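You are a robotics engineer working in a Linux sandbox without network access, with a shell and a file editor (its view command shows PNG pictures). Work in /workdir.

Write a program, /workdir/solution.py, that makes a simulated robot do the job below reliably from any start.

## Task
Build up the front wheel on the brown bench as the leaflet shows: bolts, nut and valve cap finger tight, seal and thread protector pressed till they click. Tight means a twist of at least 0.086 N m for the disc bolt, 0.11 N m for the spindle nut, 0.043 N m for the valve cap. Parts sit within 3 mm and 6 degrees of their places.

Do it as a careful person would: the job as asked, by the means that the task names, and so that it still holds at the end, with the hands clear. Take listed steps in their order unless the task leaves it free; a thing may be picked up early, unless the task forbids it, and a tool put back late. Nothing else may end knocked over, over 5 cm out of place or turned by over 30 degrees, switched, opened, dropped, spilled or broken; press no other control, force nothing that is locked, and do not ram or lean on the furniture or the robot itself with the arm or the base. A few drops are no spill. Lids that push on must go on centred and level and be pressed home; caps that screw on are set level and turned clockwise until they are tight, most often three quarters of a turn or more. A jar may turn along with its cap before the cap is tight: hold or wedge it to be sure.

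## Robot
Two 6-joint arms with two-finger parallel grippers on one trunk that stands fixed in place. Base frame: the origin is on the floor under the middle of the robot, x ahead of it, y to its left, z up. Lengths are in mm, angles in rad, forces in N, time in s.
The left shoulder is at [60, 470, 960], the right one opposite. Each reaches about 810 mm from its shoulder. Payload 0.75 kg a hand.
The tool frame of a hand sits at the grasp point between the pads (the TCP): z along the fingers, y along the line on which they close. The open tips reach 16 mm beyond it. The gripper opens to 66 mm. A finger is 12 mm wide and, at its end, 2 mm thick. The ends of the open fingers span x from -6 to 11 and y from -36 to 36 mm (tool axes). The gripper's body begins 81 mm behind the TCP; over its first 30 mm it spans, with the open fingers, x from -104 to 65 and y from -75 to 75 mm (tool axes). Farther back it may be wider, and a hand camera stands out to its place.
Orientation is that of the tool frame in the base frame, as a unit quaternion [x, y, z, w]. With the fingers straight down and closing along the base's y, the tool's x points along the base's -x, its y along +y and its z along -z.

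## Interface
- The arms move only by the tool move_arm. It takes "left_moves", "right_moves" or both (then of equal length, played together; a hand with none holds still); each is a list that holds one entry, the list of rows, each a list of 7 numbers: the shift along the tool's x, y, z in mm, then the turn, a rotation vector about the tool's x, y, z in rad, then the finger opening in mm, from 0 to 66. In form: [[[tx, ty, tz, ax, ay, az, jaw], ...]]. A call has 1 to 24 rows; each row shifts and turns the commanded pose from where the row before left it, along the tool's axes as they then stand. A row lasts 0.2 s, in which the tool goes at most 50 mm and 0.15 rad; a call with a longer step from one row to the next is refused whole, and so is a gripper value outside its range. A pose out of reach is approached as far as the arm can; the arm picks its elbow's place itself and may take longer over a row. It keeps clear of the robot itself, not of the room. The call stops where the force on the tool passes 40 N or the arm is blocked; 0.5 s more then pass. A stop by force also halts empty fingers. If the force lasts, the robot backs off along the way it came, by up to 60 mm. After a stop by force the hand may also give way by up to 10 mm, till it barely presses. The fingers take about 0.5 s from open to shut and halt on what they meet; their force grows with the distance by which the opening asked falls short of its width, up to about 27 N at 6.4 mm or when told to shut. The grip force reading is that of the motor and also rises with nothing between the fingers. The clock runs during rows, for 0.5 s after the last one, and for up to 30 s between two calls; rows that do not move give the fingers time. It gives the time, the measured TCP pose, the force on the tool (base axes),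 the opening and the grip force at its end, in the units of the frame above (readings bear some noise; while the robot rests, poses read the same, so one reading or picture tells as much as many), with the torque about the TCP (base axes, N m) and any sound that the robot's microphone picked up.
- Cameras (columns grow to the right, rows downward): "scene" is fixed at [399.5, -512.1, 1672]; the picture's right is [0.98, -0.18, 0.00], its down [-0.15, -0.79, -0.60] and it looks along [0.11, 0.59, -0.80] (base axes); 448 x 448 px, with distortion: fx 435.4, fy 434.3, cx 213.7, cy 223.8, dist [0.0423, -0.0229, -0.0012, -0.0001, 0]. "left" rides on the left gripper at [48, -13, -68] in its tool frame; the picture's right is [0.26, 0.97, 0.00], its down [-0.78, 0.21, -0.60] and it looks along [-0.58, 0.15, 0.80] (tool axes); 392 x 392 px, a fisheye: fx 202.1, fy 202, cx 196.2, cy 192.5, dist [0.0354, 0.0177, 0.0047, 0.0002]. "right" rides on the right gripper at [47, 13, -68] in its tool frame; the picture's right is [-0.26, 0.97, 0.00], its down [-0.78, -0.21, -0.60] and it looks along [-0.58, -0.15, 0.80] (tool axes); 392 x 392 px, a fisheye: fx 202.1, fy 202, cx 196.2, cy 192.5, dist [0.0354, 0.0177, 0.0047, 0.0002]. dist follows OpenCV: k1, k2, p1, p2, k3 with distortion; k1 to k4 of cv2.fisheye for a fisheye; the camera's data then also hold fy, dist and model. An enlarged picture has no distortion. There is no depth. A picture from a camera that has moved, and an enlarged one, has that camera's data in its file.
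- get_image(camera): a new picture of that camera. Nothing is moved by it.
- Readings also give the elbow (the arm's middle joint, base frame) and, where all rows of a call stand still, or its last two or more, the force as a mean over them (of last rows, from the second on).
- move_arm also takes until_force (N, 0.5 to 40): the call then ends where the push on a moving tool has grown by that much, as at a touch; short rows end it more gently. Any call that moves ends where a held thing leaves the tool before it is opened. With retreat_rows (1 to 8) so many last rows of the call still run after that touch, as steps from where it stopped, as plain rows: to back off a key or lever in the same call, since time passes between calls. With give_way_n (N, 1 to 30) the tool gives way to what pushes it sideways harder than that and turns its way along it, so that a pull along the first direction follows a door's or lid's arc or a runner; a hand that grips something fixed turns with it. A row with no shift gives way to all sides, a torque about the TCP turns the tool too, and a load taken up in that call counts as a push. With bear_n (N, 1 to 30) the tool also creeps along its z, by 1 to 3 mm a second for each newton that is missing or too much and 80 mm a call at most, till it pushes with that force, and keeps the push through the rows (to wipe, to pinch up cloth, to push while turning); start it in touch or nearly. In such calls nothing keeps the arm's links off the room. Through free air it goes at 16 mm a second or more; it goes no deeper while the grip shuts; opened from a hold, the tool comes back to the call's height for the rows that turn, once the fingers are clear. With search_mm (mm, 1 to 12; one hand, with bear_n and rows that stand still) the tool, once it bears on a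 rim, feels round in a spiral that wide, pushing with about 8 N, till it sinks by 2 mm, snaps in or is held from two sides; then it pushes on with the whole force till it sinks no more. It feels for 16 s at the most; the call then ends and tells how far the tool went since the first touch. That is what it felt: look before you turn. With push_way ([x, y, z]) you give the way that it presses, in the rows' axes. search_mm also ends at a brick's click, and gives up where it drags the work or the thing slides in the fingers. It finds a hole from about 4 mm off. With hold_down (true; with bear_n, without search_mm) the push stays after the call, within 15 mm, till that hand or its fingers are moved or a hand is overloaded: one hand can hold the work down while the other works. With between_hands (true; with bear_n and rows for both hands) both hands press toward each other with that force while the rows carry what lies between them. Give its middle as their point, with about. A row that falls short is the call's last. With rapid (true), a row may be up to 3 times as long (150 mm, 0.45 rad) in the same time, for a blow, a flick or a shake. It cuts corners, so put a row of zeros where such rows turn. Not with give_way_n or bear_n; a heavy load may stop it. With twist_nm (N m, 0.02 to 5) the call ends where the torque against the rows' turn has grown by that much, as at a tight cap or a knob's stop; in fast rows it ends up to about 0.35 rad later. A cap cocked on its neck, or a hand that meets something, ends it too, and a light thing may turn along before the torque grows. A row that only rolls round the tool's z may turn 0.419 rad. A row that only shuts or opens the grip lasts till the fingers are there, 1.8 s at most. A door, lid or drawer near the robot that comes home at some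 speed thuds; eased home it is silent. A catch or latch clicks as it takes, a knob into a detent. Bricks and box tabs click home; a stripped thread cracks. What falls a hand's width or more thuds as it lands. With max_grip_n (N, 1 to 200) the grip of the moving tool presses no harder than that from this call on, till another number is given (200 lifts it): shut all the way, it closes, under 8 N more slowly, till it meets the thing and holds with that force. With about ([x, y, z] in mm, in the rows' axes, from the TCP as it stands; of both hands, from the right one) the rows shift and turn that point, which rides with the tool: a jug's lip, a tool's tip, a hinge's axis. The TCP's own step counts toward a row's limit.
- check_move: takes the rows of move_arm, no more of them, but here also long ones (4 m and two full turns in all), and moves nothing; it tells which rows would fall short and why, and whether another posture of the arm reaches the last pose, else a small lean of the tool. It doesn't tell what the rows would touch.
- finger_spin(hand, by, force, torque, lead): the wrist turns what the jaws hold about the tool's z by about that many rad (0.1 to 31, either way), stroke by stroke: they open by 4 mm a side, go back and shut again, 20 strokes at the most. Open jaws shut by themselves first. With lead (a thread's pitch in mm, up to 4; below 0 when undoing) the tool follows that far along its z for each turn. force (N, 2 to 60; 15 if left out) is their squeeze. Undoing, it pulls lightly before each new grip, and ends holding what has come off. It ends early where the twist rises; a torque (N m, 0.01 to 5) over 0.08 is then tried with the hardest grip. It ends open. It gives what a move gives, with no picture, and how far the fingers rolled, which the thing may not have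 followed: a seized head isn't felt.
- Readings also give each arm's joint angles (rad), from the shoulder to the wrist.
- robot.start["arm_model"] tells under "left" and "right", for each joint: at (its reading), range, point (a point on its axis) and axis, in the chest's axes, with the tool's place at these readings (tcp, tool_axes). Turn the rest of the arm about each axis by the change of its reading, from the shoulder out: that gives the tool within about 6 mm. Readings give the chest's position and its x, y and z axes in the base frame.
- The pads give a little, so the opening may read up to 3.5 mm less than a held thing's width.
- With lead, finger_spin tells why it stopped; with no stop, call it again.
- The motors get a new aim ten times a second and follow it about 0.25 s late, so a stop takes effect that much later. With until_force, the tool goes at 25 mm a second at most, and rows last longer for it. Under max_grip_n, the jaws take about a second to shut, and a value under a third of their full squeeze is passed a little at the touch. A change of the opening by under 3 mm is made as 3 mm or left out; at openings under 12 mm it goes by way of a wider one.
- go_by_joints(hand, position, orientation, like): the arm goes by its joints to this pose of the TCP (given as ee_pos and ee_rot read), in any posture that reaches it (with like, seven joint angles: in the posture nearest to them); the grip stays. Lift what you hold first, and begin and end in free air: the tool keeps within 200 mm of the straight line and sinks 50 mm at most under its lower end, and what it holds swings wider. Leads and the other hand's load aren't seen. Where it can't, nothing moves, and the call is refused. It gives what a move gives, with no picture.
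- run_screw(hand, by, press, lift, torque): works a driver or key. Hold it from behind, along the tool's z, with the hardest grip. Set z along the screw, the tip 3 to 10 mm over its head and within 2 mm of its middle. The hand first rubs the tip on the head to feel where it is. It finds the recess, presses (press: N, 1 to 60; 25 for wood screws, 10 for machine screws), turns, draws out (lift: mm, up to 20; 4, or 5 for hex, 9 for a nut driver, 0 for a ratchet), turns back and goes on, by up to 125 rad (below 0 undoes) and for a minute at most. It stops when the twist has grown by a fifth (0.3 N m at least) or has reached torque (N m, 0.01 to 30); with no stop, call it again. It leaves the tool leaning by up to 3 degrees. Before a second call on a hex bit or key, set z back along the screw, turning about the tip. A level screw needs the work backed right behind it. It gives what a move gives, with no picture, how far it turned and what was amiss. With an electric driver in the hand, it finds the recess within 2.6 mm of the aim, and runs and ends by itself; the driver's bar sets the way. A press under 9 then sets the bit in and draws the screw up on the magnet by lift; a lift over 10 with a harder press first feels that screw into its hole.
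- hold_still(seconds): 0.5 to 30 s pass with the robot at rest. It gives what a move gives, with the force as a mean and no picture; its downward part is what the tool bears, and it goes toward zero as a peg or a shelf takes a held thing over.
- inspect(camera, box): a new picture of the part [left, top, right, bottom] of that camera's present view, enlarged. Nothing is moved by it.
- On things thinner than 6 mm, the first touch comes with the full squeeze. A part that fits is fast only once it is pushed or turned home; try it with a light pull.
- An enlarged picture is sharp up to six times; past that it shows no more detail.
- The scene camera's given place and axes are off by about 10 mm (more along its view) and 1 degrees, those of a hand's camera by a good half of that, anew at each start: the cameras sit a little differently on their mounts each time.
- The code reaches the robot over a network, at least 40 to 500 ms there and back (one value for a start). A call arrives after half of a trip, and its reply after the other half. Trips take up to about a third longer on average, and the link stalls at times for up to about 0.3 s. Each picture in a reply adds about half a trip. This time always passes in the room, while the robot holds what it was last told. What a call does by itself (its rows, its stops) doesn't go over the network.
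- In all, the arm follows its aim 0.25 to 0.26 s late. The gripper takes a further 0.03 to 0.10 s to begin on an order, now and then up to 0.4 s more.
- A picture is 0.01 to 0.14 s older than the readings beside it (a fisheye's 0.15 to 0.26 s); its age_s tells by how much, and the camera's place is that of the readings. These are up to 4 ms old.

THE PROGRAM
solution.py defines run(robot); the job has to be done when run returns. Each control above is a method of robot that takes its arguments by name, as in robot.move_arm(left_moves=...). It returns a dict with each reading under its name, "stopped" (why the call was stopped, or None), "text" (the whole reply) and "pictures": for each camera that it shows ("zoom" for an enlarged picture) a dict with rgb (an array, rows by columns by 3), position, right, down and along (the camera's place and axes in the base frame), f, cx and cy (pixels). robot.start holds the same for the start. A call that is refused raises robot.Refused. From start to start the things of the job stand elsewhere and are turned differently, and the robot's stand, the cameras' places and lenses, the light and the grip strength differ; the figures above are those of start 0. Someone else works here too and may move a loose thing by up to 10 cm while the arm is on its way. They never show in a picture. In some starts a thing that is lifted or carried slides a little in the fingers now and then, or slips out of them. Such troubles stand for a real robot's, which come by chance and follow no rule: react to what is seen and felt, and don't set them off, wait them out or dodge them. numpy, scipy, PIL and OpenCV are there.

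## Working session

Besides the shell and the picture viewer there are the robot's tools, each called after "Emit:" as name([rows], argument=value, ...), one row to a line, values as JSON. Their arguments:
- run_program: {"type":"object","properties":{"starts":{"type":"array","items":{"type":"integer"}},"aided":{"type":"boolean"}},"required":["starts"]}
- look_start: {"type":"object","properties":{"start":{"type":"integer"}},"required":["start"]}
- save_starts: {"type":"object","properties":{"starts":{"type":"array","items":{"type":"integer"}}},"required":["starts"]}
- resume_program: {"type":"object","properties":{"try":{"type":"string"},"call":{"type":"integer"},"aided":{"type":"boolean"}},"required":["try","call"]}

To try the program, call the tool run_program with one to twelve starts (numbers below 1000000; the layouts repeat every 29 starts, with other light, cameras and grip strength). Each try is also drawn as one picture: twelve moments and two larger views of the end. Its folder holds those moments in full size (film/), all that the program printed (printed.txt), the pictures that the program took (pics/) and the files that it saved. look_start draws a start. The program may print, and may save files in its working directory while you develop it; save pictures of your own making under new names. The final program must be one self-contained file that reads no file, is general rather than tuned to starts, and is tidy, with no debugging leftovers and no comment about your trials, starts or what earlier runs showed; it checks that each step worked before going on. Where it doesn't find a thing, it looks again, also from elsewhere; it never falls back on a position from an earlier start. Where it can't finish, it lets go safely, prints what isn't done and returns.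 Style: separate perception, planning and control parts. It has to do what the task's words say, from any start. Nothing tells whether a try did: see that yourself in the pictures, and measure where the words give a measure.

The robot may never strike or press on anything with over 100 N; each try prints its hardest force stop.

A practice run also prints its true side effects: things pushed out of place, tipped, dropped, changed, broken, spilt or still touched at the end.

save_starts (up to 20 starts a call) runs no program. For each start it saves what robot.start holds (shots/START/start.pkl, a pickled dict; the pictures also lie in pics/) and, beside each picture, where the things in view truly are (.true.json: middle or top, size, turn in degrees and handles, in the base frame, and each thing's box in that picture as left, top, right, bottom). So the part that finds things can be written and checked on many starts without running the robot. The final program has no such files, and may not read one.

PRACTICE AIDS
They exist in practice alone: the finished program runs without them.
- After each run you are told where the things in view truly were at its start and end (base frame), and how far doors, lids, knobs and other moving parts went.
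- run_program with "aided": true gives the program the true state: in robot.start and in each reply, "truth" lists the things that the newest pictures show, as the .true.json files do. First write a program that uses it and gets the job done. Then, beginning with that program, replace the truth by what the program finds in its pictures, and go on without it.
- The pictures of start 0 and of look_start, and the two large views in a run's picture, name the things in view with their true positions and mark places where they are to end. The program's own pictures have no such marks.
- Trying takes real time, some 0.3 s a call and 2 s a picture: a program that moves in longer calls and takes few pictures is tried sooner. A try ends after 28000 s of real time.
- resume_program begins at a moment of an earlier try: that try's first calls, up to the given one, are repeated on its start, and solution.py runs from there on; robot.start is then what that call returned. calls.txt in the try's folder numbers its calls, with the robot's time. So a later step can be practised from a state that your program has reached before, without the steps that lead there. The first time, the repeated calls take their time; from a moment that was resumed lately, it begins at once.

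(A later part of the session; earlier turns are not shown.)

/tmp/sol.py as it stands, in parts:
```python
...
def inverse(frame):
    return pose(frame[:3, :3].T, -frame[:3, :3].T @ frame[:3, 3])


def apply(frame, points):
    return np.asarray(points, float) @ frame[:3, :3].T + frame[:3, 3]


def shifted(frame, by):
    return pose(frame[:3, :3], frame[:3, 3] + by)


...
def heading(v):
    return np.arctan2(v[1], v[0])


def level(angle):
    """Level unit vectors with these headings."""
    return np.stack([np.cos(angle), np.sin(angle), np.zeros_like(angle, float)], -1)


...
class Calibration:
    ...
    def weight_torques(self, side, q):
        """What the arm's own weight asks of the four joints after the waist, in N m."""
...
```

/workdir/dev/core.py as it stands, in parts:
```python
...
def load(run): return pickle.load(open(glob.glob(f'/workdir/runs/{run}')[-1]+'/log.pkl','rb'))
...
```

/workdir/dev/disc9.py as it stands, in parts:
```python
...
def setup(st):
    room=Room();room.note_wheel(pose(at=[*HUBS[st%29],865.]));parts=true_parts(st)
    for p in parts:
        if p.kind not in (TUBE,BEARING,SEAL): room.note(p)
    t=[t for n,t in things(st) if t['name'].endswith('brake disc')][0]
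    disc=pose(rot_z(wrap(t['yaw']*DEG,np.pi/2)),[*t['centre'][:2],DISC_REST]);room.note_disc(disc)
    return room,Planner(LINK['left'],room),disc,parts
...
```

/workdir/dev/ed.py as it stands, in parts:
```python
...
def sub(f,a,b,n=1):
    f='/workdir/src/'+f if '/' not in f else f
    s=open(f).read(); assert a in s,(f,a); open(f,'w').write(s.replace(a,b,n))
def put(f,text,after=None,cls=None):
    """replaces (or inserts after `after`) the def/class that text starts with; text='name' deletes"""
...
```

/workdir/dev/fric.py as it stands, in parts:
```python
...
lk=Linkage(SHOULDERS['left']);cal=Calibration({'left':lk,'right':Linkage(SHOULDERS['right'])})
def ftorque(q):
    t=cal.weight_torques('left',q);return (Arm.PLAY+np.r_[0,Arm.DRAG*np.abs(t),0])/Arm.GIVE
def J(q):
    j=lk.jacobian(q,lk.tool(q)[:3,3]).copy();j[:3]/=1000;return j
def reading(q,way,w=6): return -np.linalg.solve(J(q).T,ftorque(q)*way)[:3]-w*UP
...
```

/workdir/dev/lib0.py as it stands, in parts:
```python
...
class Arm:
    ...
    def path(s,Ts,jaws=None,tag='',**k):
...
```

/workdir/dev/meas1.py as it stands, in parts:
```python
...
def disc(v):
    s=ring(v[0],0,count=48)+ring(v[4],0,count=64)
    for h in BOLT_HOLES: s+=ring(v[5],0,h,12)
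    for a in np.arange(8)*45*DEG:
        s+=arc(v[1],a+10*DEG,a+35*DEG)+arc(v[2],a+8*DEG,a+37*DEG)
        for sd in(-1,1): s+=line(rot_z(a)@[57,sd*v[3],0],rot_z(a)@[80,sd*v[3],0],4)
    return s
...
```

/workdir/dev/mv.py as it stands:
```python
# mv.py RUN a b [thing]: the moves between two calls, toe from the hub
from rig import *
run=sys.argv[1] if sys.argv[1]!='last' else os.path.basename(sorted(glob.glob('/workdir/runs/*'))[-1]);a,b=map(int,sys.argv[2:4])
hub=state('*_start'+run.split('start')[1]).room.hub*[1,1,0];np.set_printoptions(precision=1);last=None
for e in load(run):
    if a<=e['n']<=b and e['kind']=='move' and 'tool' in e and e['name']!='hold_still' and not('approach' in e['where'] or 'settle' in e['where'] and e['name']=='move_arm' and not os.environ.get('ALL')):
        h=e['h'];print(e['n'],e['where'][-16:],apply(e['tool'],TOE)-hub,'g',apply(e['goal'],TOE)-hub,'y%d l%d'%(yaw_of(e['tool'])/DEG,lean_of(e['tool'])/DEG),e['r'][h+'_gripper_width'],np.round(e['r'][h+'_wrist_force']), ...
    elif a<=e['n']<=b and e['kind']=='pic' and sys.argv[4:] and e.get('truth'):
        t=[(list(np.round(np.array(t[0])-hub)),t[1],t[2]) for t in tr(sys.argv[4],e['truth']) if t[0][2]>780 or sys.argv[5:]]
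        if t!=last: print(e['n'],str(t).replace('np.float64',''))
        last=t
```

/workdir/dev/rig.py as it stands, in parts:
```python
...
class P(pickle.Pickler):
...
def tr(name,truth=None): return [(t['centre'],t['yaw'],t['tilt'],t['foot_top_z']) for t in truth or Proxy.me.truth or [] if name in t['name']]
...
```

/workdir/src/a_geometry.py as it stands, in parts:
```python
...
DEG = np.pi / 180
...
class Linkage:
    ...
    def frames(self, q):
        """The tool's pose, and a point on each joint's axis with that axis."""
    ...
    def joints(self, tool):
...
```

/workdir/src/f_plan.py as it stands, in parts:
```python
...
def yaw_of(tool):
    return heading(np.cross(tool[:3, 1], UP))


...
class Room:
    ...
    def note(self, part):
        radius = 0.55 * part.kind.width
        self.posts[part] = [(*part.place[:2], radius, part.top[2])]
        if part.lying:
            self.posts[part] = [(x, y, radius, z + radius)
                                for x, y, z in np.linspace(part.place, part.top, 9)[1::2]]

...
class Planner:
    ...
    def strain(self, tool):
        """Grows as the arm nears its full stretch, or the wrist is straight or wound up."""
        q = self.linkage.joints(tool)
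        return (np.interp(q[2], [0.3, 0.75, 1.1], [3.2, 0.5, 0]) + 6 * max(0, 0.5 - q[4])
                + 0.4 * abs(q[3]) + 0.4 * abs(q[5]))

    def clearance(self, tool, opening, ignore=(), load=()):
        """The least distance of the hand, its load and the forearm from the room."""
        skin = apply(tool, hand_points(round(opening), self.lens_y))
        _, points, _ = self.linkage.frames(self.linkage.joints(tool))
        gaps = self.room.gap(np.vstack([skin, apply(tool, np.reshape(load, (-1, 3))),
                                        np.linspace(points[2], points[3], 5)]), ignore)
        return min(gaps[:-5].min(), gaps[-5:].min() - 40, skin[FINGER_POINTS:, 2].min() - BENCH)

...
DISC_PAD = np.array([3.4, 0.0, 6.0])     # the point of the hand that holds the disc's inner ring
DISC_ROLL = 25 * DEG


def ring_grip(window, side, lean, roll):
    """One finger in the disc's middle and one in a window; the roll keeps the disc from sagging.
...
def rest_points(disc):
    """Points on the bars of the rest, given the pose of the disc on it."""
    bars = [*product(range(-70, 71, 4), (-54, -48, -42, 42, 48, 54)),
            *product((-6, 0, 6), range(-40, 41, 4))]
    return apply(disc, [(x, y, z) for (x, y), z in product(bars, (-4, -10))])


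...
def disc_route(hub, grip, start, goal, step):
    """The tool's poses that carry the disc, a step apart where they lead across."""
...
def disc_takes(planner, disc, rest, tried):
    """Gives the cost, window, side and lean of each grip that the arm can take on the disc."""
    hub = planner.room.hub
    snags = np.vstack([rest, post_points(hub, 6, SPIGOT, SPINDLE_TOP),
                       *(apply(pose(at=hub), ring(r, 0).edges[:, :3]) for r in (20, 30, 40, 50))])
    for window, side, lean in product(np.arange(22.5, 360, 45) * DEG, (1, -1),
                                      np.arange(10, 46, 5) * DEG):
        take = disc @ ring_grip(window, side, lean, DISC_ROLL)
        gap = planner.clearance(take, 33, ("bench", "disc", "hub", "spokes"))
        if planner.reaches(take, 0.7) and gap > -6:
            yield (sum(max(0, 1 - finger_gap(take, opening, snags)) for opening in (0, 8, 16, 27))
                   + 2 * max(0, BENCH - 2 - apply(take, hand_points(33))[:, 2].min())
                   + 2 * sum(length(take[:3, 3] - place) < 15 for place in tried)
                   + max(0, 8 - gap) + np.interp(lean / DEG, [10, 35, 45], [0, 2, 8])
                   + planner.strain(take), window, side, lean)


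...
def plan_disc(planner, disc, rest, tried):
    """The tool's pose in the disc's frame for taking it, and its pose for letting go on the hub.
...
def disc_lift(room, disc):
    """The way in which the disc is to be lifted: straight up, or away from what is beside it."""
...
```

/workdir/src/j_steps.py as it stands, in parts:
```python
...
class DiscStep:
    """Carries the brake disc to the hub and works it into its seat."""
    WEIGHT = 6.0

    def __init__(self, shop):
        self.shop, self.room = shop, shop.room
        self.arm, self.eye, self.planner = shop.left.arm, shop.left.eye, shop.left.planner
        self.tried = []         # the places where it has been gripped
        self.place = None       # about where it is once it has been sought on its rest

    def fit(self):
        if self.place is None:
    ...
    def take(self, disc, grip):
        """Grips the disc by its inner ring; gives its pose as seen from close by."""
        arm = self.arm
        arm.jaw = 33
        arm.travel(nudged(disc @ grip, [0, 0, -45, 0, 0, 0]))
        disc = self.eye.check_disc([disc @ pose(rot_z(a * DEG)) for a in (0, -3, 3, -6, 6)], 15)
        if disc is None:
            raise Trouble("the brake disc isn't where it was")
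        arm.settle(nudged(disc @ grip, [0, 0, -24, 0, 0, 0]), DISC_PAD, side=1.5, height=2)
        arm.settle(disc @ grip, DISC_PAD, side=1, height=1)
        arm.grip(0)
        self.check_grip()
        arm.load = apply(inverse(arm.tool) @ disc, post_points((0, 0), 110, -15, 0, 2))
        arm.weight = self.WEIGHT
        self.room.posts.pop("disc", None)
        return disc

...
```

View /tmp/m.png

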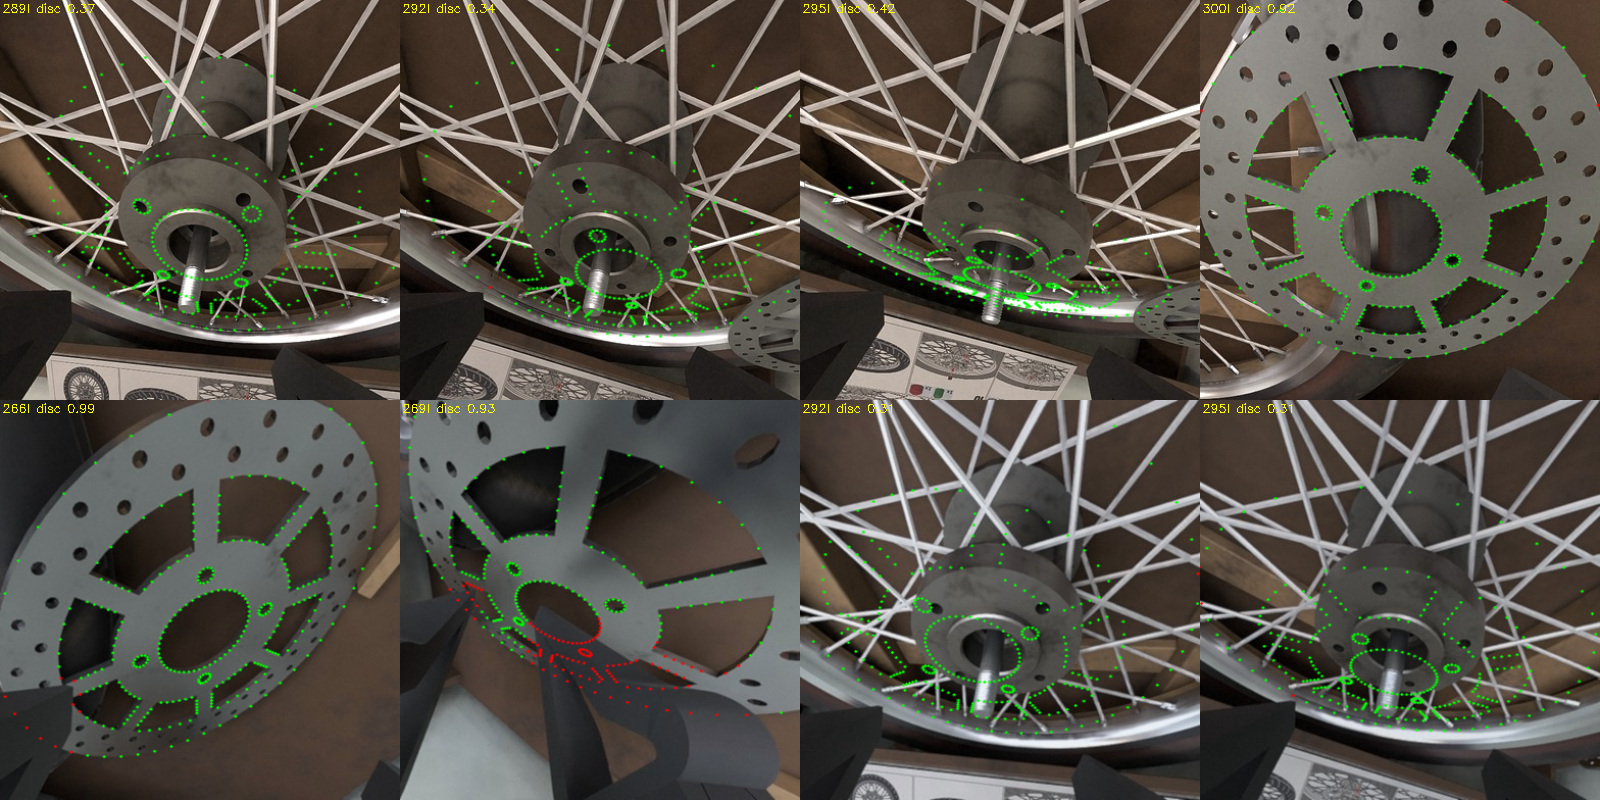

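```bash
cd /workdir/dev; python3 - <<'EOF'
from rig import *
np.set_printoptions(precision=1,suppress=True,linewidth=190)
for run,rs in (('063_start68',[(324,332),(364,367)]),('063_start75',[(236,241),(276,279),(313,316)]),('063_start60',[(160,163)])):
    for e in load(run):
        if e['kind']=='move' and 'q' in e and any(a<=e['n']<=b for a,b in rs):
            r=e['r'];print(run[9:],e['n'],e['where'][-12:],'%.1f'%e['t'],apply(e['tool'],DISC_PAD),'g',apply(e['goal'],DISC_PAD)-apply(e['tool'],DISC_PAD),'c-q',np.round((e['aim']-e['q'])*1000).astype(int),np.round(r['left_wrist_force']),r['left_wrist_torque'],r['left_gripper_width'],(r['stopped'] or '')[11:17])
EOF
grep -E "fallen" ../runs/063_start75/said.txt; grep -E ">>" ../runs/063_start60/said.txt | cut -c1-100
```

```text
68 324 /take/settle 411.3 [659.1 364.1 858.8] g [ 4.   2.7 -2.9] c-q [  9 -38   2   6  -3  -3] [18. -3. -6.] [0.02, -0.15, 0.0] 32.9 
68 325 /take/settle 412.1 [662.6 363.9 856.9] g [ 0.5  2.9 -1. ] c-q [ 26  10 -11  10 -11   5] [-16.  -2.  12.] [0.06, 0.52, -0.11] 32.2 
68 326 ng/take/grip 413.1 [663.9 366.9 853.5] g [-0.7 -0.2  2.4] c-q [23  3 -9  7 -3 18] [-16.  -2.   8.] [-0.15, 0.13, 0.25] 21.1 
68 327 g/shift/move 415.3 [660.9 384.2 864.5] g [  2.2 -17.5  31.4] c-q [ -1 -88 -20  -2  -5   8] [ 19.  -1. -23.] [-0.27, -0.38, 0.17] 20.5 
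68 328 own/dropping 416.5 [658.2 384.7 865.1] g [  19.  -177.8   88.6] c-q [-240   33 -312  -17   13  111] [ 2.  1. -2.] [-0.14, 0.25, -0.2] 20.5 row 4 
68 329 ropping/rest 417.3 [659.6 397.4 864.2] g [ -1.4 -12.7   0.9] c-q [  5 -23  -9   6  -8  -1] [-2. -1. -3.] [-0.22, -0.33, 0.11] 20.1 
68 330 own/dropping 419.1 [688.4 195.7 957.9] g [ -8.7 -15.5  -3. ] c-q [ -1  -9 -16   1   0  -2] [-19.   6.  -1.] [0.03, -0.35, 0.14] 36.3 
68 331 ropping/wait 420.6 [688.5 195.7 958. ] g [ -8.8 -15.5  -3.1] c-q [ -1  -8 -18   1   3  -3] [-20.   6.  -1.] [0.02, -0.36, 0.16] 36.3 
68 332 ropping/grip 422.0 [688.9 195.6 958.3] g [ -9.3 -15.4  -3.4] c-q [ -1  -8 -18   2   5  -4] [-5.  2.  1.] [0.05, 0.33, -0.14] 0.0 
68 364 ng/take/grip 458.3 [675.8 296.8 851.7] g [-1.5 -0.3 -0.3] c-q [ -3  -8 -12  -4  -2  -2] [-7.  1.  4.] [-0.16, 0.33, -0.47] 24.2 
68 365 g/shift/move 460.5 [668.9 297.9 852.9] g [ 5.3 -1.4 38.5] c-q [  -1 -114  -29    3    3    9] [ 2. -0. -0.] [-0.1, 0.15, -0.13] 23.2 row 8 
68 366 ft/move/rest 461.3 [669.1 298.1 852.9] g [-0.1 -0.2 -0. ] c-q [ -1 -38 -15  -1  -4   8] [ 5. -0. -7.] [-0.35, 0.47, -0.23] 23.2 
68 367 /let_go/move 462.4 [674.6 298.1 853.1] g [-0.3 -1.6 -1.8] c-q [ -4 -40  -4  -5 -16  29] [13. -2. -5.] [-0.16, 0.5, -0.12] 23.2 
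75 236 ng/take/grip 390.7 [656.8 598.7 756.6] g [-3.   0.1 -1. ] c-q [-21  15  -2  -6 -19  -4] [-14.  -0.  19.] [-0.2, 0.2, 0.24] 23.8 
75 237 g/shift/move 393.5 [671.5 603.1 777.7] g [-0.1 13.4 17.8] c-q [  1 -57 -18  11   7  15] [  2.   0. -16.] [-0.1, -0.29, -0.28] 22.7 
75 238 opping/carry 394.8 [664.3 609.1 773. ] g [  31.5 -425.1  169.5] c-q [ -71 -404   84 -441 -109  622] [-3.  1. -1.] [-0.02, -0.12, 0.3] 22.7 row 3 
75 239 g/carry/rest 395.8 [666.3 603.9 772.8] g [-2.   5.1  0.2] c-q [ -1 -27  -9   8  -1  14] [-0. -2. -4.] [0.07, -0.14, 0.15] 22.7 
75 240 opping/carry 397.6 [656.1 601.6 763.4] g [  39.7 -417.6  179.1] c-q [   0 -272  -60 -215  111  342] [ 2. -0. -2.] [-0.05, -0.11, 0.31] 22.7 row 6 
75 241 g/carry/rest 398.6 [657.8 597.3 762.9] g [-1.7  4.2  0.5] c-q [ -3 -26  -8  16   0   4] [-3. -1. -4.] [0.16, -0.15, 0.09] 22.7 
75 276 ng/take/grip 460.4 [689.8 525.1 828. ] g [-0.9 -1.1 -0.1] c-q [ -5  -8 -13  -4  -3   3] [-13.  -4.   4.] [-0.26, -0.35, 0.02] 24.1 
75 277 g/shift/move 462.0 [688.1 525.6 827.8] g [ 0.8 -1.6 40.1] c-q [  -3 -127  -31  102   33 -106] [ 1.  2. -1.] [-0.14, -0.12, -0.18] 23.9 row 5 
75 278 ft/move/rest 463.0 [688.1 525.8 827.3] g [-0.  -0.2  0.5] c-q [ -1 -38 -14 -12   1  12] [-1.  1. -7.] [-0.41, -0.29, -0.18] 23.9 
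75 279 /let_go/move 463.9 [689.2 526.9 828.3] g [-0.2 -2.8 -0.5] c-q [ -6 -31  -9 -24   0  25] [-1.  1. -5.] [-0.15, -0.14, -0.13] 23.8 
75 313 ng/take/grip 514.4 [637.  569.4 787.3] g [-0.4 -0.8  0.2] c-q [ -4  -7 -14  -7  -4   6] [-16.  -2.   3.] [0.11, -0.03, 0.07] 24.4 
75 314 g/shift/move 516.7 [628.3 567.4 787.4] g [ 8.3  1.2 40.2] c-q [   0 -115  -41   -7   34    0] [5. 1. 0.] [0.13, 0.42, 0.06] 24.3 row 8 
75 315 ft/move/rest 517.6 [628.5 567.4 787.3] g [-0.2 -0.   0.1] c-q [ -1 -38 -10  -4  -7  -4] [10.  2. -7.] [0.28, 0.52, 0.0] 24.2 
75 316 /let_go/move 519.4 [636.7 568.2 787.5] g [-0.1  0.3  0. ] c-q [ -1 -28  -6  -1  -6  -8] [ 6.  2. -2.] [0.01, 0.38, -0.01] 24.2 
60 160 ng/take/grip 312.6 [575.1 604.6 757.5] g [-1.9 -2.3 -4.2] c-q [-29  28 -25 -11 -19  31] [ 4.  0. -0.] [0.0, -0.22, 0.01] 23.5 
60 161 g/shift/move 315.6 [583.4 635.1 807.6] g [  7.6 -15.2 -14.3] c-q [-31 -21 -27  -5 -28  15] [  2.   0. -14.] [-0.05, -0.42, 0.08] 23.5 
60 162 own/dropping 321.6 [595.1 552.1 942.7] g [  14.3 -151.1   -1.8] c-q [-29 -36  23 -20 -47  28] [23.  6. -8.] [-0.19, -0.06, -0.11] 23.5 
60 163 own/dropping 324.7 [612.5 414.9 959.5] g [ -3.1 -13.9 -18.6] c-q [-27  -3  15 -10 -62  12] [-13.   1.  -7.] [0.07, 0.02, -0.01] 23.5 
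[89 141s] fallen? [532.85 672.81 761.26] 0.24 0.88 1.00
[127 204s] fallen? [579.21 527.33 808.56] 36.22 0.90 0.90
[167 267s] fallen? [722.19 317.66 897.53] 13.56 0.40 0.98
[170 273s] fallen? [702.19  65.18 819.44] 17.17 0.44 0.98
[173 280s] fallen? [807.08 309.1  848.37] 14.81 0.44 1.00
[176 286s] fallen? [759.23 193.99 887.03] 3.27 0.41 1.00
[179 293s] fallen? [534.49 240.84 869.89] 14.90 0.44 0.92
[182 299s] fallen? [532.83 153.02 949.65] 31.80 0.45 0.92
[185 306s] fallen? [699.33 386.69 891.89] 26.91 0.41 0.86
[188 313s] fallen? [691.95  50.59 813.41] 33.50 0.44 1.00
[191 320s] fallen? [813.83 320.77 845.93] 15.05 0.45 1.00
[194 328s] fallen? [817.13  69.05 949.44] 58.92 0.46 0.93
[197 337s] fallen? [594.1  390.65 919.71] 48.99 0.45 0.85
[200 344s] fallen? [558.85 130.11 882.31] 3.47 0.40 0.91
[203 351s] fallen? [613.46 610.23 757.77] 7.30 0.92 1.00
[265 443s] fallen? [661.4  549.36 808.85] 36.75 0.80 0.94
[302 497s] fallen? [663.02 546.45 809.63] 37.64 0.83 0.94
[340 554s] fallen? [661.53 545.63 810.04] 37.85 0.83 0.93
[375 609s] fallen? [660.47 546.99 809.65] 37.39 0.82 0.94
[147 294s] >> carry_out/fit/bring/take/settle stopped (left hand): the force on the tool passed its 
[149 297s] >> carry_out/fit/bring/take/settle stopped (left hand): the force on the tool passed its 
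[151 300s] >> carry_out/fit/bring/take/settle stopped (left hand): the force on the tool passed its 
[153 302s] >> carry_out/fit/bring/take/settle stopped (left hand): the force on the tool passed its 
[155 305s] >> carry_out/fit/bring/take/settle stopped (left hand): the force on the tool passed its 
[157 308s] >> carry_out/fit/bring/take/settle stopped (left hand): the force on the tool passed its 
[159 311s] >> carry_out/fit/bring/take/settle stopped (left hand): the force on the tool passed its 
```

```bash
cd /workdir/dev; python3 - <<'EOF'
from fric import *
rows=[]
for run in sorted(glob.glob('/workdir/runs/06[23]_start*')):
    run=os.path.basename(run);A=load(run);L=[e for e in A if e['kind']=='move' and e.get('h')=='left' and 'aim' in e]
    for i,e in enumerate(L):
        if e['where'].endswith('bring/shift/move') and e['name']=='move_arm':
            p=L[i-1];d=[t for x in A if x['kind']=='pic' and x['n']<e['n'] and x.get('truth') for t in tr('brake disc',x['truth']) if t[0][2]>750 and t[3][1]-t[3][0]!=18]
            D=[t for x in A if x['kind']=='pic' and x['n']<e['n'] and x.get('truth') for t in x['truth'] if t['name'].endswith('brake disc')][-1]['centre']
            r=(np.array(D)-lk.shoulder)@level(p['q'][0]);t=cal.weight_torques('left',p['q'])[0]
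            rows.append((abs(t)+6*r/1000,abs(t),run[9:],e['n'],round((e['q']-p['q'])[1]*1000),round((e['aim']-e['q'])[1]*1000),'STOP' if 'force' in (e['r']['stopped'] or '') else ''))
for r in sorted(rows): print('%.1f %.1f'%r[:2],*r[2:],end=' | ')
EOF
```

```text
8.4 6.3 66 146 -112 -35  | 9.3 7.1 66 106 -153 -41  | 9.5 7.3 37 741 -157 -37  | 9.5 7.3 55 566 -130 -62  | 9.8 7.6 55 603 -95 -42  | 9.8 7.6 59 152 -34 -42  | 9.8 7.5 54 527 -95 -45  | 9.9 7.2 74 140 -92 -46  | 10.2 7.5 62 102 -106 -48  | 10.3 7.9 30 583 -143 -41  | 10.4 7.9 71 107 -102 -46  | 10.8 8.4 59 107 -148 -42  | 10.8 8.5 71 149 -83 -50  | 10.8 8.0 79 134 -66 -48  | 10.8 8.4 32 639 -90 -45  | 10.9 8.4 61 103 -132 -47  | 11.4 8.3 62 174 -67 -53  | 11.5 8.6 46 674 -97 -51  | 11.7 8.8 45 771 -85 -55  | 11.7 8.8 74 101 -92 -52  | 11.8 9.2 62 136 -86 -51  | 11.8 8.9 75 103 -135 -52  | 11.9 9.3 61 147 3 -50  | 12.0 8.9 40 682 -86 -52  | 12.2 9.0 71 188 -69 -54  | 12.3 9.3 60 161 -36 -21  | 12.3 9.2 60 201 -47 -54  | 12.4 9.3 75 143 -62 -56  | 12.4 9.5 50 547 -69 -55  | 12.4 9.5 79 100 -68 -57  | 12.5 9.4 44 614 -83 -55  | 12.7 9.2 74 176 -63 -57  | 12.7 9.8 40 627 -148 -53  | 13.0 9.9 60 107 -135 -60  | 13.1 9.8 61 183 -59 -52  | 13.2 9.9 75 237 -18 -57  | 13.2 9.9 58 143 -80 -54  | 13.3 9.9 58 105 -13 -123 STOP | 13.3 9.8 39 649 -63 -55  | 13.3 9.8 39 573 -91 -57  | 13.4 9.7 68 327 -16 -88  | 13.4 9.8 68 273 -11 -109 STOP | 13.4 10.2 31 508 -99 -51  | 13.5 10.0 68 221 -129 -59  | 13.5 10.0 75 277 -3 -127 STOP | 13.5 10.0 68 175 -34 -159 STOP | 13.6 10.1 68 139 -31 -162 STOP | 13.7 10.2 68 101 -13 -133 STOP | 13.7 10.1 75 389 -3 -116 STOP | 13.8 10.2 75 314 -3 -115 STOP | 14.0 10.3 58 393 -1 -76  | 14.1 10.6 75 350 -12 -134 STOP | 14.1 10.3 68 365 -1 -114 STOP | 14.3 10.6 58 290 12 -14  | 
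```

```bash
cd /workdir; grep -n "weight_torques" src/*.py; cat dev/disc9.py | cut -c1-250; cat dev/disc10.py | cut -c1-250; cat dev/ed.py
```

```text
src/d_calib.py:30:    def weight_torques(self, side, q):
src/d_calib.py:41:        return errors[:6] + np.r_[0, errors[12:16] * self.weight_torques(side, q), 0]
src/d_calib.py:90:        slopes[:, 12:16] = slopes[:, 1:5] * self.weight_torques(side, q)
src/g_arm.py:102:        torques = self.calibration.weight_torques(self.side, q)
from rig import *
def setup(st):
    room=Room();room.note_wheel(pose(at=[*HUBS[st%29],865.]));parts=true_parts(st)
    for p in parts:
        if p.kind not in (TUBE,BEARING,SEAL): room.note(p)
    t=[t for n,t in things(st) if t['name'].endswith('brake disc')][0]
    disc=pose(rot_z(wrap(t['yaw']*DEG,np.pi/2)),[*t['centre'][:2],DISC_REST]);room.note_disc(disc)
    return room,Planner(LINK['left'],room),disc,parts
if __name__=='__main__':
  ims=[]
  for st in range(29):
    room,P,disc,parts=setup(st);t0=time.time();plan=plan_disc(P,disc,rest_points(disc),[])
    grip,rel=plan;end=rel@inverse(grip)
    print(st,HUBS[st],(disc[:2,3]-room.hub[:2]).round(),plan_disc.note,'yaw %.0f->%.0f'%(yaw_of(disc@grip)/DEG,yaw_of(rel)/DEG),'tilt %.0f'%(tilt_of(end)/DEG),round(time.time()-t0,1))
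    im=np.full((200,260,3),255,np.uint8);f=lambda p:(int(130-(p[1]-room.hub[1])/5),int(70-(p[0]-room.hub[0])/5))
    for r in(281,211,50): cv2.circle(im,f(room.hub),r//5,(0,0,0))
    cv2.circle(im,f(disc[:3,3]),22,(255,0,0));cv2.circle(im,f([60,470]),6,(0,0,255),-1)
    cv2.line(im,f([181,-999]),f([181,999]),(0,0,255));cv2.line(im,f([room.hub[0]-310,-999]),f([room.hub[0]-310,999]),(160,90,0));cv2.line(im,f([room.hub[0]+143,-999]),f([room.hub[0]+143,999]),(160,90,0))
    for p in parts:
        if p in room.posts: cv2.circle(im,f(p.place),2,(0,150,0),-1)
    cv2.putText(im,str(st),(2,14),0,.5,(0,0,0));ims.append(im)
  sheet(ims,6)
from disc9 import *
rng=np.random.default_rng(0)
for st in (0,1,2,3,4,9,10,13,16,17,21,24):
    room,P,disc,parts=setup(st);out=[];u=unit((disc[:3,3]-room.hub)*[1,1,0]);ax=np.cross(UP,u)
    for r,z,t in((400,755,7),(350,795,30),(300,845,35),(230,855,-5),(160,850,0),(110,865,12),(75,874,27),(62,863,17)):
        D=pose(from_rotvec(t*DEG*ax)@rot_z(rng.uniform(0,7)),room.hub*[1,1,0]+r*u+z*UP);room.note_disc(D)
        plan=plan_disc(P,D,rest_points(disc),[]);n=plan_disc.note;room.posts.pop('disc')
        out.append(f'{r}:'+(f'{n[1]*n[2]}+{n[3]} r{n[6]:.0f} e{n[7]} a{length(disc_lift(room,D)[:2]):.0f}' if plan else 'NONE'))
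    print(st,'a%d'%length(disc_lift(room,disc)[:2]),' | '.join(out))
import re
def sub(f,a,b,n=1):
    f='/workdir/src/'+f if '/' not in f else f
    s=open(f).read(); assert a in s,(f,a); open(f,'w').write(s.replace(a,b,n))
def put(f,text,after=None,cls=None):
    """replaces (or inserts after `after`) the def/class that text starts with; text='name' deletes"""
    f='/workdir/src/'+f;s=open(f).read();text=text.strip('\n')
    m=re.match(r'( *)(?:def|class) (\w+)',text);name=m.group(2) if m else text
    o=s.index('class '+cls) if cls else 0
    def span(name):
        m=re.compile(r'^( *)(?:def|class) '+name+r'\b',re.M).search(s,o)
        if not m: return None
        e=re.compile(r'\n+(?= {0,%d}[^ \n)])|\n*\Z'%len(m.group(1))).search(s,m.end());return m.start(),e.start(),e.end()
    sp=span(name)
    if not m: s=s[:sp[0]].rstrip('\n')+s[sp[1]:]
    elif sp: s=s[:sp[0]]+text+s[sp[1]:]
    else: sp=span(after);s=s[:sp[1]]+('\n\n' if m.group(1) else '\n\n\n')+text+s[sp[1]:]
    open(f,'w').write(s)
```

```bash
cd /workdir/dev; python3 - <<'EOF'
from ed import *
put('d_calib.py','weight_torques')
put('a_geometry.py','''
    def weight_torques(self, q):
        """What the arm's own weight asks of the four joints after the waist, in N m."""
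        tool, points, axes = self.frames(q)
        centres = np.array([0.3 * points[1] + 0.7 * points[2], 0.4 * points[2] + 0.6 * points[3],
                            points[3] + 85 * tool[:3, 2] - 8 * tool[:3, 0]])
        borne = np.array([[8, 7.5, 10], [0, 7.5, 10], [0, 0, 10], [0, 0, 10]]) / 1000
        moments = borne @ centres - borne.sum(1)[:, None] * points[1:5]
        return axes[1:5, 1] * moments[:, 0] - axes[1:5, 0] * moments[:, 1]
''',after='jacobian')
sub('d_calib.py','self.weight_torques(side, q)','self.linkages[side].weight_torques(q)',9)
sub('g_arm.py','self.calibration.weight_torques(self.side, q)','self.linkage.weight_torques(q)')
sub('/workdir/dev/fric.py',"cal.weight_torques('left',q)","lk.weight_torques(q)")
put('f_plan.py','''
def disc_burden(linkage, disc, tool):
    """By how many N m the arm and the held disc ask more of the shoulder than it surely lifts."""
    q = linkage.joints(tool)
    lever = (disc[:3, 3] - linkage.shoulder) @ level(q[0]) / 1000
    return linkage.weight_torques(q)[0] + DISC_WEIGHT * lever - 12.7
''',after='rest_points')
sub('f_plan.py','DISC_ROLL = 25 * DEG\n','DISC_ROLL = 25 * DEG\nDISC_WEIGHT = 6.0\n')
sub('j_steps.py','    WEIGHT = 6.0\n','');sub('j_steps.py','self.WEIGHT','DISC_WEIGHT',9)
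sub('f_plan.py','''                   + planner.strain(take), window''','''                   + 10 * max(0, disc_burden(planner.linkage, disc, take))
                   + planner.strain(take), window''')
sub('/workdir/dev/disc9.py',"round(time.time()-t0,1))","'B%.1f'%disc_burden(P.linkage,disc,disc@grip),room.posts.pop('disc') and disc_lift(room,disc).round())")
EOF
python3 disc9.py
```

```text
0 (705, 180) [-96. 421.] (158, -1, 35, 15, 3, 6, 8.9, 0.91) yaw 61->-23 tilt 14 B0.6 [ 0.  0. 40.]
1 (555, 180) [-125.  446.] (158, 1, 20, 0, 11, 6, 1.7, 1.15) yaw -90->-23 tilt 11 B-1.9 [-18. -18.  40.]
2 (605, 230) [-51. 453.] (338, 1, 15, 10, 11, 6, 1.8, 1.14) yaw 80->-23 tilt 14 B0.0 [-18. -18.  40.]
3 (655, 130) [-180.  450.] (158, -1, 35, 10, 3, 6, 3.0, 0.98) yaw 92->-23 tilt 10 B-1.9 [-18. -18.  40.]
4 (655, 280) [-211.  422.] (158, -1, 35, 0, 11, 4, 3.2, 1.18) yaw 61->-23 tilt 11 B-2.5 [ 0.  0. 40.]
5 (605, 280) [-142.  429.] (158, -1, 20, 0, 11, 6, 1.6, 1.13) yaw 81->-23 tilt 11 B-1.2 [ 0.  0. 40.]
6 (555, 230) [-203.  437.] (158, -1, 15, 0, 15, 4, 1.2, 1.19) yaw 74->-23 tilt 15 B-4.0 [ 0.  0. 40.]
7 (555, 230) [-138.  456.] (158, -1, 15, 0, 15, 4, 1.1, 1.19) yaw 88->-23 tilt 15 B-2.2 [-18. -18.  40.]
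8 (555, 230) [-182.  446.] (158, -1, 15, 0, 15, 4, 1.2, 1.19) yaw 74->-23 tilt 15 B-3.4 [-18. -18.  40.]
9 (605, 330) [-119.  441.] (338, 1, 15, 0, 15, 4, 0.8, 1.11) yaw 51->-23 tilt 15 B-0.4 [-18. -18.  40.]
10 (705, 180) [-75. 460.] (158, -1, 35, 15, 3, 6, 12.9, 0.91) yaw 50->-23 tilt 14 B1.0 [ -0. -25.  40.]
11 (605, 180) [-84. 448.] (158, -1, 30, 0, 15, 2, 2.5, 1.12) yaw 92->-23 tilt 15 B-0.5 [-18. -18.  40.]
12 (605, 180) [-99. 445.] (158, -1, 30, 0, 15, 2, 2.5, 1.12) yaw 94->-23 tilt 15 B-0.8 [-18. -18.  40.]
13 (605, 130) [-116.  421.] (158, -1, 35, 5, 3, 8, 3.0, 1.18) yaw 63->-23 tilt 5 B-2.3 [ 0.  0. 40.]
14 (605, 230) [-63. 441.] (158, -1, 25, 0, 11, 6, 2.0, 1.14) yaw 72->-23 tilt 11 B-0.1 [-18. -18.  40.]
15 (655, 230) [-100.  415.] (158, -1, 35, 0, 3, 10, 2.9, 1.1) yaw 64->-23 tilt 3 B-0.4 [ 0.  0. 40.]
16 (655, 180) [-126.  438.] (158, -1, 35, 10, 3, 6, 3.0, 1.17) yaw 70->-23 tilt 10 B-1.0 [ 0.  0. 40.]
17 (705, 230) [-184.  449.] (158, -1, 35, 10, 3, 6, 3.0, 0.98) yaw 63->-23 tilt 10 B-1.0 [-18. -18.  40.]
18 (605, 180) [-126.  450.] (158, -1, 30, 0, 15, 2, 2.6, 1.12) yaw 53->-23 tilt 15 B-2.3 [-18. -18.  40.]
19 (605, 280) [-139.  432.] (158, -1, 20, 0, 11, 6, 1.5, 1.13) yaw 62->-23 tilt 11 B-1.4 [ 0.  0. 40.]
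20 (605, 230) [-130.  426.] (158, -1, 25, 0, 11, 6, 2.1, 1.14) yaw 61->-23 tilt 11 B-1.9 [ 0.  0. 40.]
21 (555, 280) [-76. 438.] (158, -1, 10, 0, 15, 4, 0.6, 1.19) yaw 86->-23 tilt 15 B-0.4 [ 0.  0. 40.]
22 (555, 230) [-116.  446.] (158, -1, 15, 0, 15, 4, 1.1, 1.19) yaw 94->-23 tilt 15 B-1.7 [-18. -18.  40.]
23 (555, 230) [-156.  438.] (158, -1, 15, 0, 15, 4, 1.2, 1.19) yaw 53->-23 tilt 15 B-3.2 [ 0.  0. 40.]
24 (655, 230) [-137.  425.] (158, -1, 35, 0, 3, 10, 3.0, 1.1) yaw 64->-23 tilt 3 B-1.2 [ 0.  0. 40.]
25 (555, 230) [-162.  440.] (158, -1, 15, 0, 15, 4, 1.2, 1.19) yaw 76->-23 tilt 15 B-3.0 [ 0.  0. 40.]
26 (555, 230) [-183.  447.] (158, -1, 15, 0, 15, 4, 1.2, 1.19) yaw 81->-23 tilt 15 B-3.3 [-18. -18.  40.]
27 (705, 230) [-142.  457.] (158, -1, 35, 10, 3, 6, 2.9, 0.98) yaw 58->-23 tilt 10 B-0.1 [-18. -18.  40.]
28 (655, 230) [-96. 458.] (158, -1, 35, 0, 3, 10, 2.9, 1.1) yaw 56->-23 tilt 3 B-0.2 [ -0. -25.  40.]
```

```bash
cd /workdir/dev; python3 - <<'EOF'
from disc9 import *
import core
for st in (0,10):
    room,P,disc,parts=setup(st)
    T=sorted(disc_takes(P,disc,rest_points(disc),[]));print(st)
    for t in T[:16]:
        risk,w,s,l=t;take=disc@ring_grip(w,s,l,DISC_ROLL);B=disc_burden(P.linkage,disc,take)
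        core.disc_takes=lambda *a,t=t:[t]
        plan=plan_disc(P,disc,rest_points(disc),[])
        print('  %.1f w%d s%d l%d yaw %d B%.1f strain %.1f gap %.0f'%(risk,w/DEG,s,round(l/DEG),yaw_of(take)/DEG,B,P.strain(take),P.clearance(take,33,("bench", "disc", "hub", "spokes"))),plan and plan_disc.note[3:])
    core.disc_takes=disc_takes
EOF
sed -n '/    def reaches/,/    def clearance/p' ../src/f_plan.py
```

```text
0
  7.0 w337 s1 l20 yaw 61 B0.5 strain 1.4 gap 53 None
  7.3 w337 s1 l15 yaw 61 B0.6 strain 0.8 gap 53 None
  7.4 w337 s1 l25 yaw 61 B0.4 strain 2.1 gap 49 None
  7.7 w337 s1 l30 yaw 61 B0.3 strain 2.5 gap 45 (15, 3, 6, 7.7, 0.82)
  7.9 w337 s1 l10 yaw 61 B0.8 strain 0.4 gap 43 None
  8.9 w157 s-1 l35 yaw 61 B0.6 strain 0.9 gap 32 (15, 3, 6, 8.9, 0.91)
  9.5 w22 s-1 l10 yaw -73 B0.9 strain 0.9 gap 59 None
  9.5 w337 s1 l35 yaw 61 B0.2 strain 2.6 gap 40 (15, 3, 6, 9.5, 0.95)
  9.9 w22 s1 l10 yaw 106 B0.9 strain 1.0 gap 49 None
  10.1 w157 s-1 l30 yaw 61 B0.8 strain 0.8 gap 39 (15, 3, 6, 10.1, 0.79)
  10.1 w22 s-1 l15 yaw -73 B0.9 strain 1.0 gap 56 None
  10.6 w157 s-1 l40 yaw 61 B0.5 strain 1.0 gap 25 (10, 3, 6, 10.6, 0.91)
  10.9 w22 s1 l15 yaw 106 B0.9 strain 1.1 gap 56 None
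  10.9 w22 s-1 l20 yaw -73 B0.9 strain 1.1 gap 51 None
  11.0 w112 s-1 l30 yaw 16 B0.1 strain 0.8 gap 39 None
  11.3 w157 s-1 l25 yaw 61 B0.9 strain 0.7 gap 47 None
10
  12.9 w337 s1 l25 yaw 49 B1.0 strain 1.4 gap 33 None
  12.9 w157 s-1 l35 yaw 49 B1.0 strain 0.8 gap 32 (15, 3, 6, 12.9, 0.91)
  12.9 w337 s1 l20 yaw 49 B1.2 strain 0.6 gap 25 None
  14.0 w337 s1 l15 yaw 49 B1.3 strain 0.3 gap 15 None
  14.3 w157 s-1 l30 yaw 49 B1.2 strain 0.7 gap 39 (15, 3, 6, 14.3, 0.79)
  14.4 w157 s-1 l40 yaw 49 B0.8 strain 0.9 gap 25 (10, 3, 6, 14.4, 0.91)
  15.9 w157 s-1 l25 yaw 49 B1.4 strain 0.7 gap 47 None
  16.0 w157 s-1 l45 yaw 49 B0.7 strain 1.1 gap 18 (5, 3, 6, 16.0, 0.91)
  16.2 w22 s1 l10 yaw 94 B1.6 strain 0.7 gap 8 None
  16.5 w22 s1 l15 yaw 94 B1.5 strain 0.8 gap 20 None
  16.9 w22 s1 l20 yaw 94 B1.5 strain 1.0 gap 31 None
  17.4 w337 s1 l10 yaw 49 B1.5 strain 0.3 gap 6 None
  17.4 w22 s1 l25 yaw 94 B1.5 strain 1.1 gap 44 None
  17.7 w157 s-1 l20 yaw 49 B1.6 strain 0.8 gap 46 None
  18.1 w22 s1 l30 yaw 94 B1.5 strain 1.2 gap 45 None
  18.2 w22 s-1 l10 yaw -85 B1.7 strain 1.2 gap 26 None
    def reaches(self, tool, elbow=0.0):
        """Whether the arm can take this pose with its elbow bent by at least so much."""
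        q = self.linkage.joints(tool)
        return bool(np.all(q > JOINT_LOW) and np.all(q < JOINT_HIGH) and q[2] > elbow)

    def strain(self, tool):
        """Grows as the arm nears its full stretch, or the wrist is straight or wound up."""
        q = self.linkage.joints(tool)
        return (np.interp(q[2], [0.3, 0.75, 1.1], [3.2, 0.5, 0]) + 6 * max(0, 0.5 - q[4])
                + 0.4 * abs(q[3]) + 0.4 * abs(q[5]))

    def clearance(self, tool, opening, ignore=(), load=()):
```

```bash
cd /workdir/dev; python3 - <<'EOF'
from disc9 import *
for st in (0,10,3,17,27,4,15,16):
    room,P,disc,parts=setup(st);grip,rel=plan_disc(P,disc,rest_points(disc),[]);lk=P.linkage
    R=disc_route(room.hub,grip,shifted(disc@grip,40*UP),shifted(rel,55*UP),45)
    print(st,' '.join('%d/%.1f'%(lk.joints(T)[1]*1000,disc_burden(lk,T@inverse(grip),T)) for T in R))
    u=level(heading(disc[:3,3]-lk.shoulder));D=shifted(disc,-20*u);print('   slope',(disc_burden(lk,disc,disc@grip)-disc_burden(lk,D,D@grip))/20)
EOF
python3 mv.py 062_start39 575 640 | cut -c1-150 | head -30
```

```text
0 813/0.4 769/0.4 731/0.3 696/0.3 667/0.2 667/0.2 626/0.1 598/0.0 582/0.1 577/0.2 582/0.4 598/0.6 626/1.0 666/1.4 723/1.9 803/2.5 815/2.5
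   slope 0.023872684330778514
10 816/0.8 773/0.8 734/0.7 700/0.7 671/0.6 671/0.6 623/0.4 590/0.2 569/0.2 559/0.2 560/0.3 571/0.5 592/0.8 624/1.1 668/1.5 726/1.9 803/2.5 815/2.5
   slope 0.0239021130341726
3 608/-2.1 557/-2.2 509/-2.3 466/-2.4 428/-2.5 428/-2.5 421/-2.4 423/-2.2 433/-1.9 447/-1.6 467/-1.2 491/-0.8 520/-0.4 556/0.1 602/0.7 663/1.3 747/2.0 758/2.0
   slope 0.02366564007204337
17 603/-1.2 551/-1.3 504/-1.4 460/-1.5 421/-1.6 421/-1.6 395/-1.7 381/-1.7 378/-1.6 386/-1.4 403/-1.1 430/-0.8 466/-0.3 513/0.2 572/0.7 647/1.4 745/2.1 756/2.1
   slope 0.02384848038975198
27 690/-0.3 642/-0.4 599/-0.4 559/-0.5 524/-0.6 524/-0.6 488/-0.8 463/-0.9 450/-0.9 448/-0.8 456/-0.6 474/-0.3 502/0.0 542/0.4 593/0.9 658/1.5 745/2.1 756/2.1
   slope 0.02390065611158363
4 436/-2.9 374/-3.0 316/-3.1 263/-3.3 215/-3.4 215/-3.4 194/-3.5 185/-3.4 187/-3.3 200/-3.1 223/-2.7 256/-2.3 299/-1.8 352/-1.2 416/-0.6 494/0.1 589/0.9 597/0.9
   slope 0.023665850638348383
15 681/-0.6 633/-0.7 588/-0.8 549/-0.9 513/-0.9 513/-0.9 479/-1.1 456/-1.2 443/-1.1 440/-1.0 446/-0.8 462/-0.6 487/-0.2 524/0.2 573/0.7 639/1.2 650/1.2
   slope 0.02387296327228299
16 638/-1.2 588/-1.3 542/-1.4 500/-1.5 463/-1.6 463/-1.6 432/-1.7 413/-1.7 405/-1.6 408/-1.4 419/-1.2 440/-0.8 471/-0.4 513/0.1 568/0.7 641/1.3 655/1.4
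   slope 0.02381860859301561
575 down/travel/rest [-116.8  468.3  788.4] g [-116.9  468.4  788.6] y47 l42 25.1 [  6.   1. -10.]  
576 /bring/rise/move [-125.   468.4  788.3] g [-116.9  468.4  934.2] y45 l40 25.1 [-1. -1. -1.] stopped in row 5 (left hand): the force on the too 
577 g/rise/move/rest [-125.   468.4  788.3] g [-125.   468.4  788.3] y45 l40 25.1 [ 1. -0. -7.]  
578 /bring/rise/move [-124.2  468.4  932. ] g [-125.   468.4  934.1] y45 l39 25.1 [  5.   0. -15.]  
579 /set_down/travel [-108.3  492.5  803.2] g [-107.7  493.1  801. ] y49 l45 25.1 [ 1. -1. -0.]  
588 down/let_go/move [-105.   493.1  753.4] g [-107.7  493.1  746. ] y48 l45 25.5 [-0. -1. 10.]  
589 down/let_go/move [-104.9  493.2  752.7] g [-107.7  493.1  746. ] y49 l46 25.5 [ 2. -1. 12.]  
590 down/let_go/grip [-104.3  492.5  752.9] g [-107.7  493.1  746. ] y49 l45 31.5 [ 1. -0. -0.]  
591 down/let_go/move [-115.4  475.4  760.6] g [-113.7  474.8  762. ] y50 l45 31.5 [ 13.   1. -10.]  
592 let_go/rise/move [-118.2  474.8  919. ] g [-113.7  474.8  925.4] y48 l44 31.5 [ 2. -0. -7.]  
593 let_go/rise/move [-119.   474.6  924.2] g [-113.7  474.8  930.4] y49 l44 31.5 [ 3.  0. -8.]  
594 hdraw/relax/move [-121.1  474.1  922.1] g [-119.   474.6  924.2] y49 l43 31.5 [18.  1. -4.]  
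595 ds/withdraw/grip [-121.1  474.1  922.2] g [-119.   474.6  924.2] y50 l44 40.7 [5. 1. 0.]  
596 thdraw/rise/move [-123.6  473.2  930.5] g [-119.   474.6  936. ] y48 l43 40.7 [ 2.  1. -7.]  
597 ds/withdraw/grip [-123.4  473.6  930.9] g [-119.   474.6  936. ] y49 l43 66.1 [4. 0. 2.]  
598 hdraw/relax/move [-343.9 -649.8 1002.4] g [-346.3 -649.7 1000.8] y0 l10 45.6 [-7.  1. -6.]  
599 ds/withdraw/grip [-343.5 -649.9 1002.6] g [-346.3 -649.7 1000.8] y0 l10 54.7 [-1. -0.  1.]  
600 ds/withdraw/grip [-343.6 -650.  1002.5] g [-346.3 -649.7 1000.8] y0 l10 65.7 [-8. -0. -5.]  
601 /use/park/travel [-344.7 -650.1 1000.9] g [-347.8 -649.7 1000. ] y0 l9 65.7 [ 7. -0.  3.]  
602 tch_wheel/travel [-63.5  25.5 935. ] g [-61.   27.4 943.2] y-24 l39 66.1 [-14.   5.   0.]  
605 ee_on_hub/travel [-60.9  23.8 938.7] g [-61.   27.4 943.2] y-24 l39 66.1 [-15.   6.  -2.]  
608 ee_on_hub/travel [-29.7  60.3 939.7] g [-29.2  59.9 943.2] y-64 l39 66.1 [-23.   5.  -4.]  
611 ee_on_hub/travel [-37.   76.9 922.1] g [-37.   76.1 923.3] y-64 l54 66.1 [22. -2. -4.]  
614 disc/scan/travel [-138.   468.8  839.3] g [-137.6  468.3  841. ] y19 l24 66.1 [2. 0. 5.]  
618 tch_wheel/travel [-63.8  22.7 943.3] g [-61.   27.4 943.2] y-24 l39 66.1 [-15.   8.  -1.]  
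621 ring/take/travel [-121.3  456.7  773. ] g [-121.5  457.   775.1] y50 l44 33.1 [-12.  -0.   6.]  
626 ring/take/settle [-117.   472.3  761.5] g [-116.8  472.1  761.8] y50 l45 33.1 [-12.  -2.   5.]  
629 ring/take/settle [-108.7  489.9  751.1] g [-111.6  489.9  746.4] y51 l45 32.3 [-11.  -2.  11.]  
631 ring/take/settle [-109.6  490.9  751.2] g [-111.6  489.9  746.4] y51 l46 32.3 [-11.  -1.  13.]  
633 ring/take/settle [-109.1  491.8  750.4] g [-111.6  489.9  746.4] y51 l45 31.9 [-10.  -1.  14.]  
```

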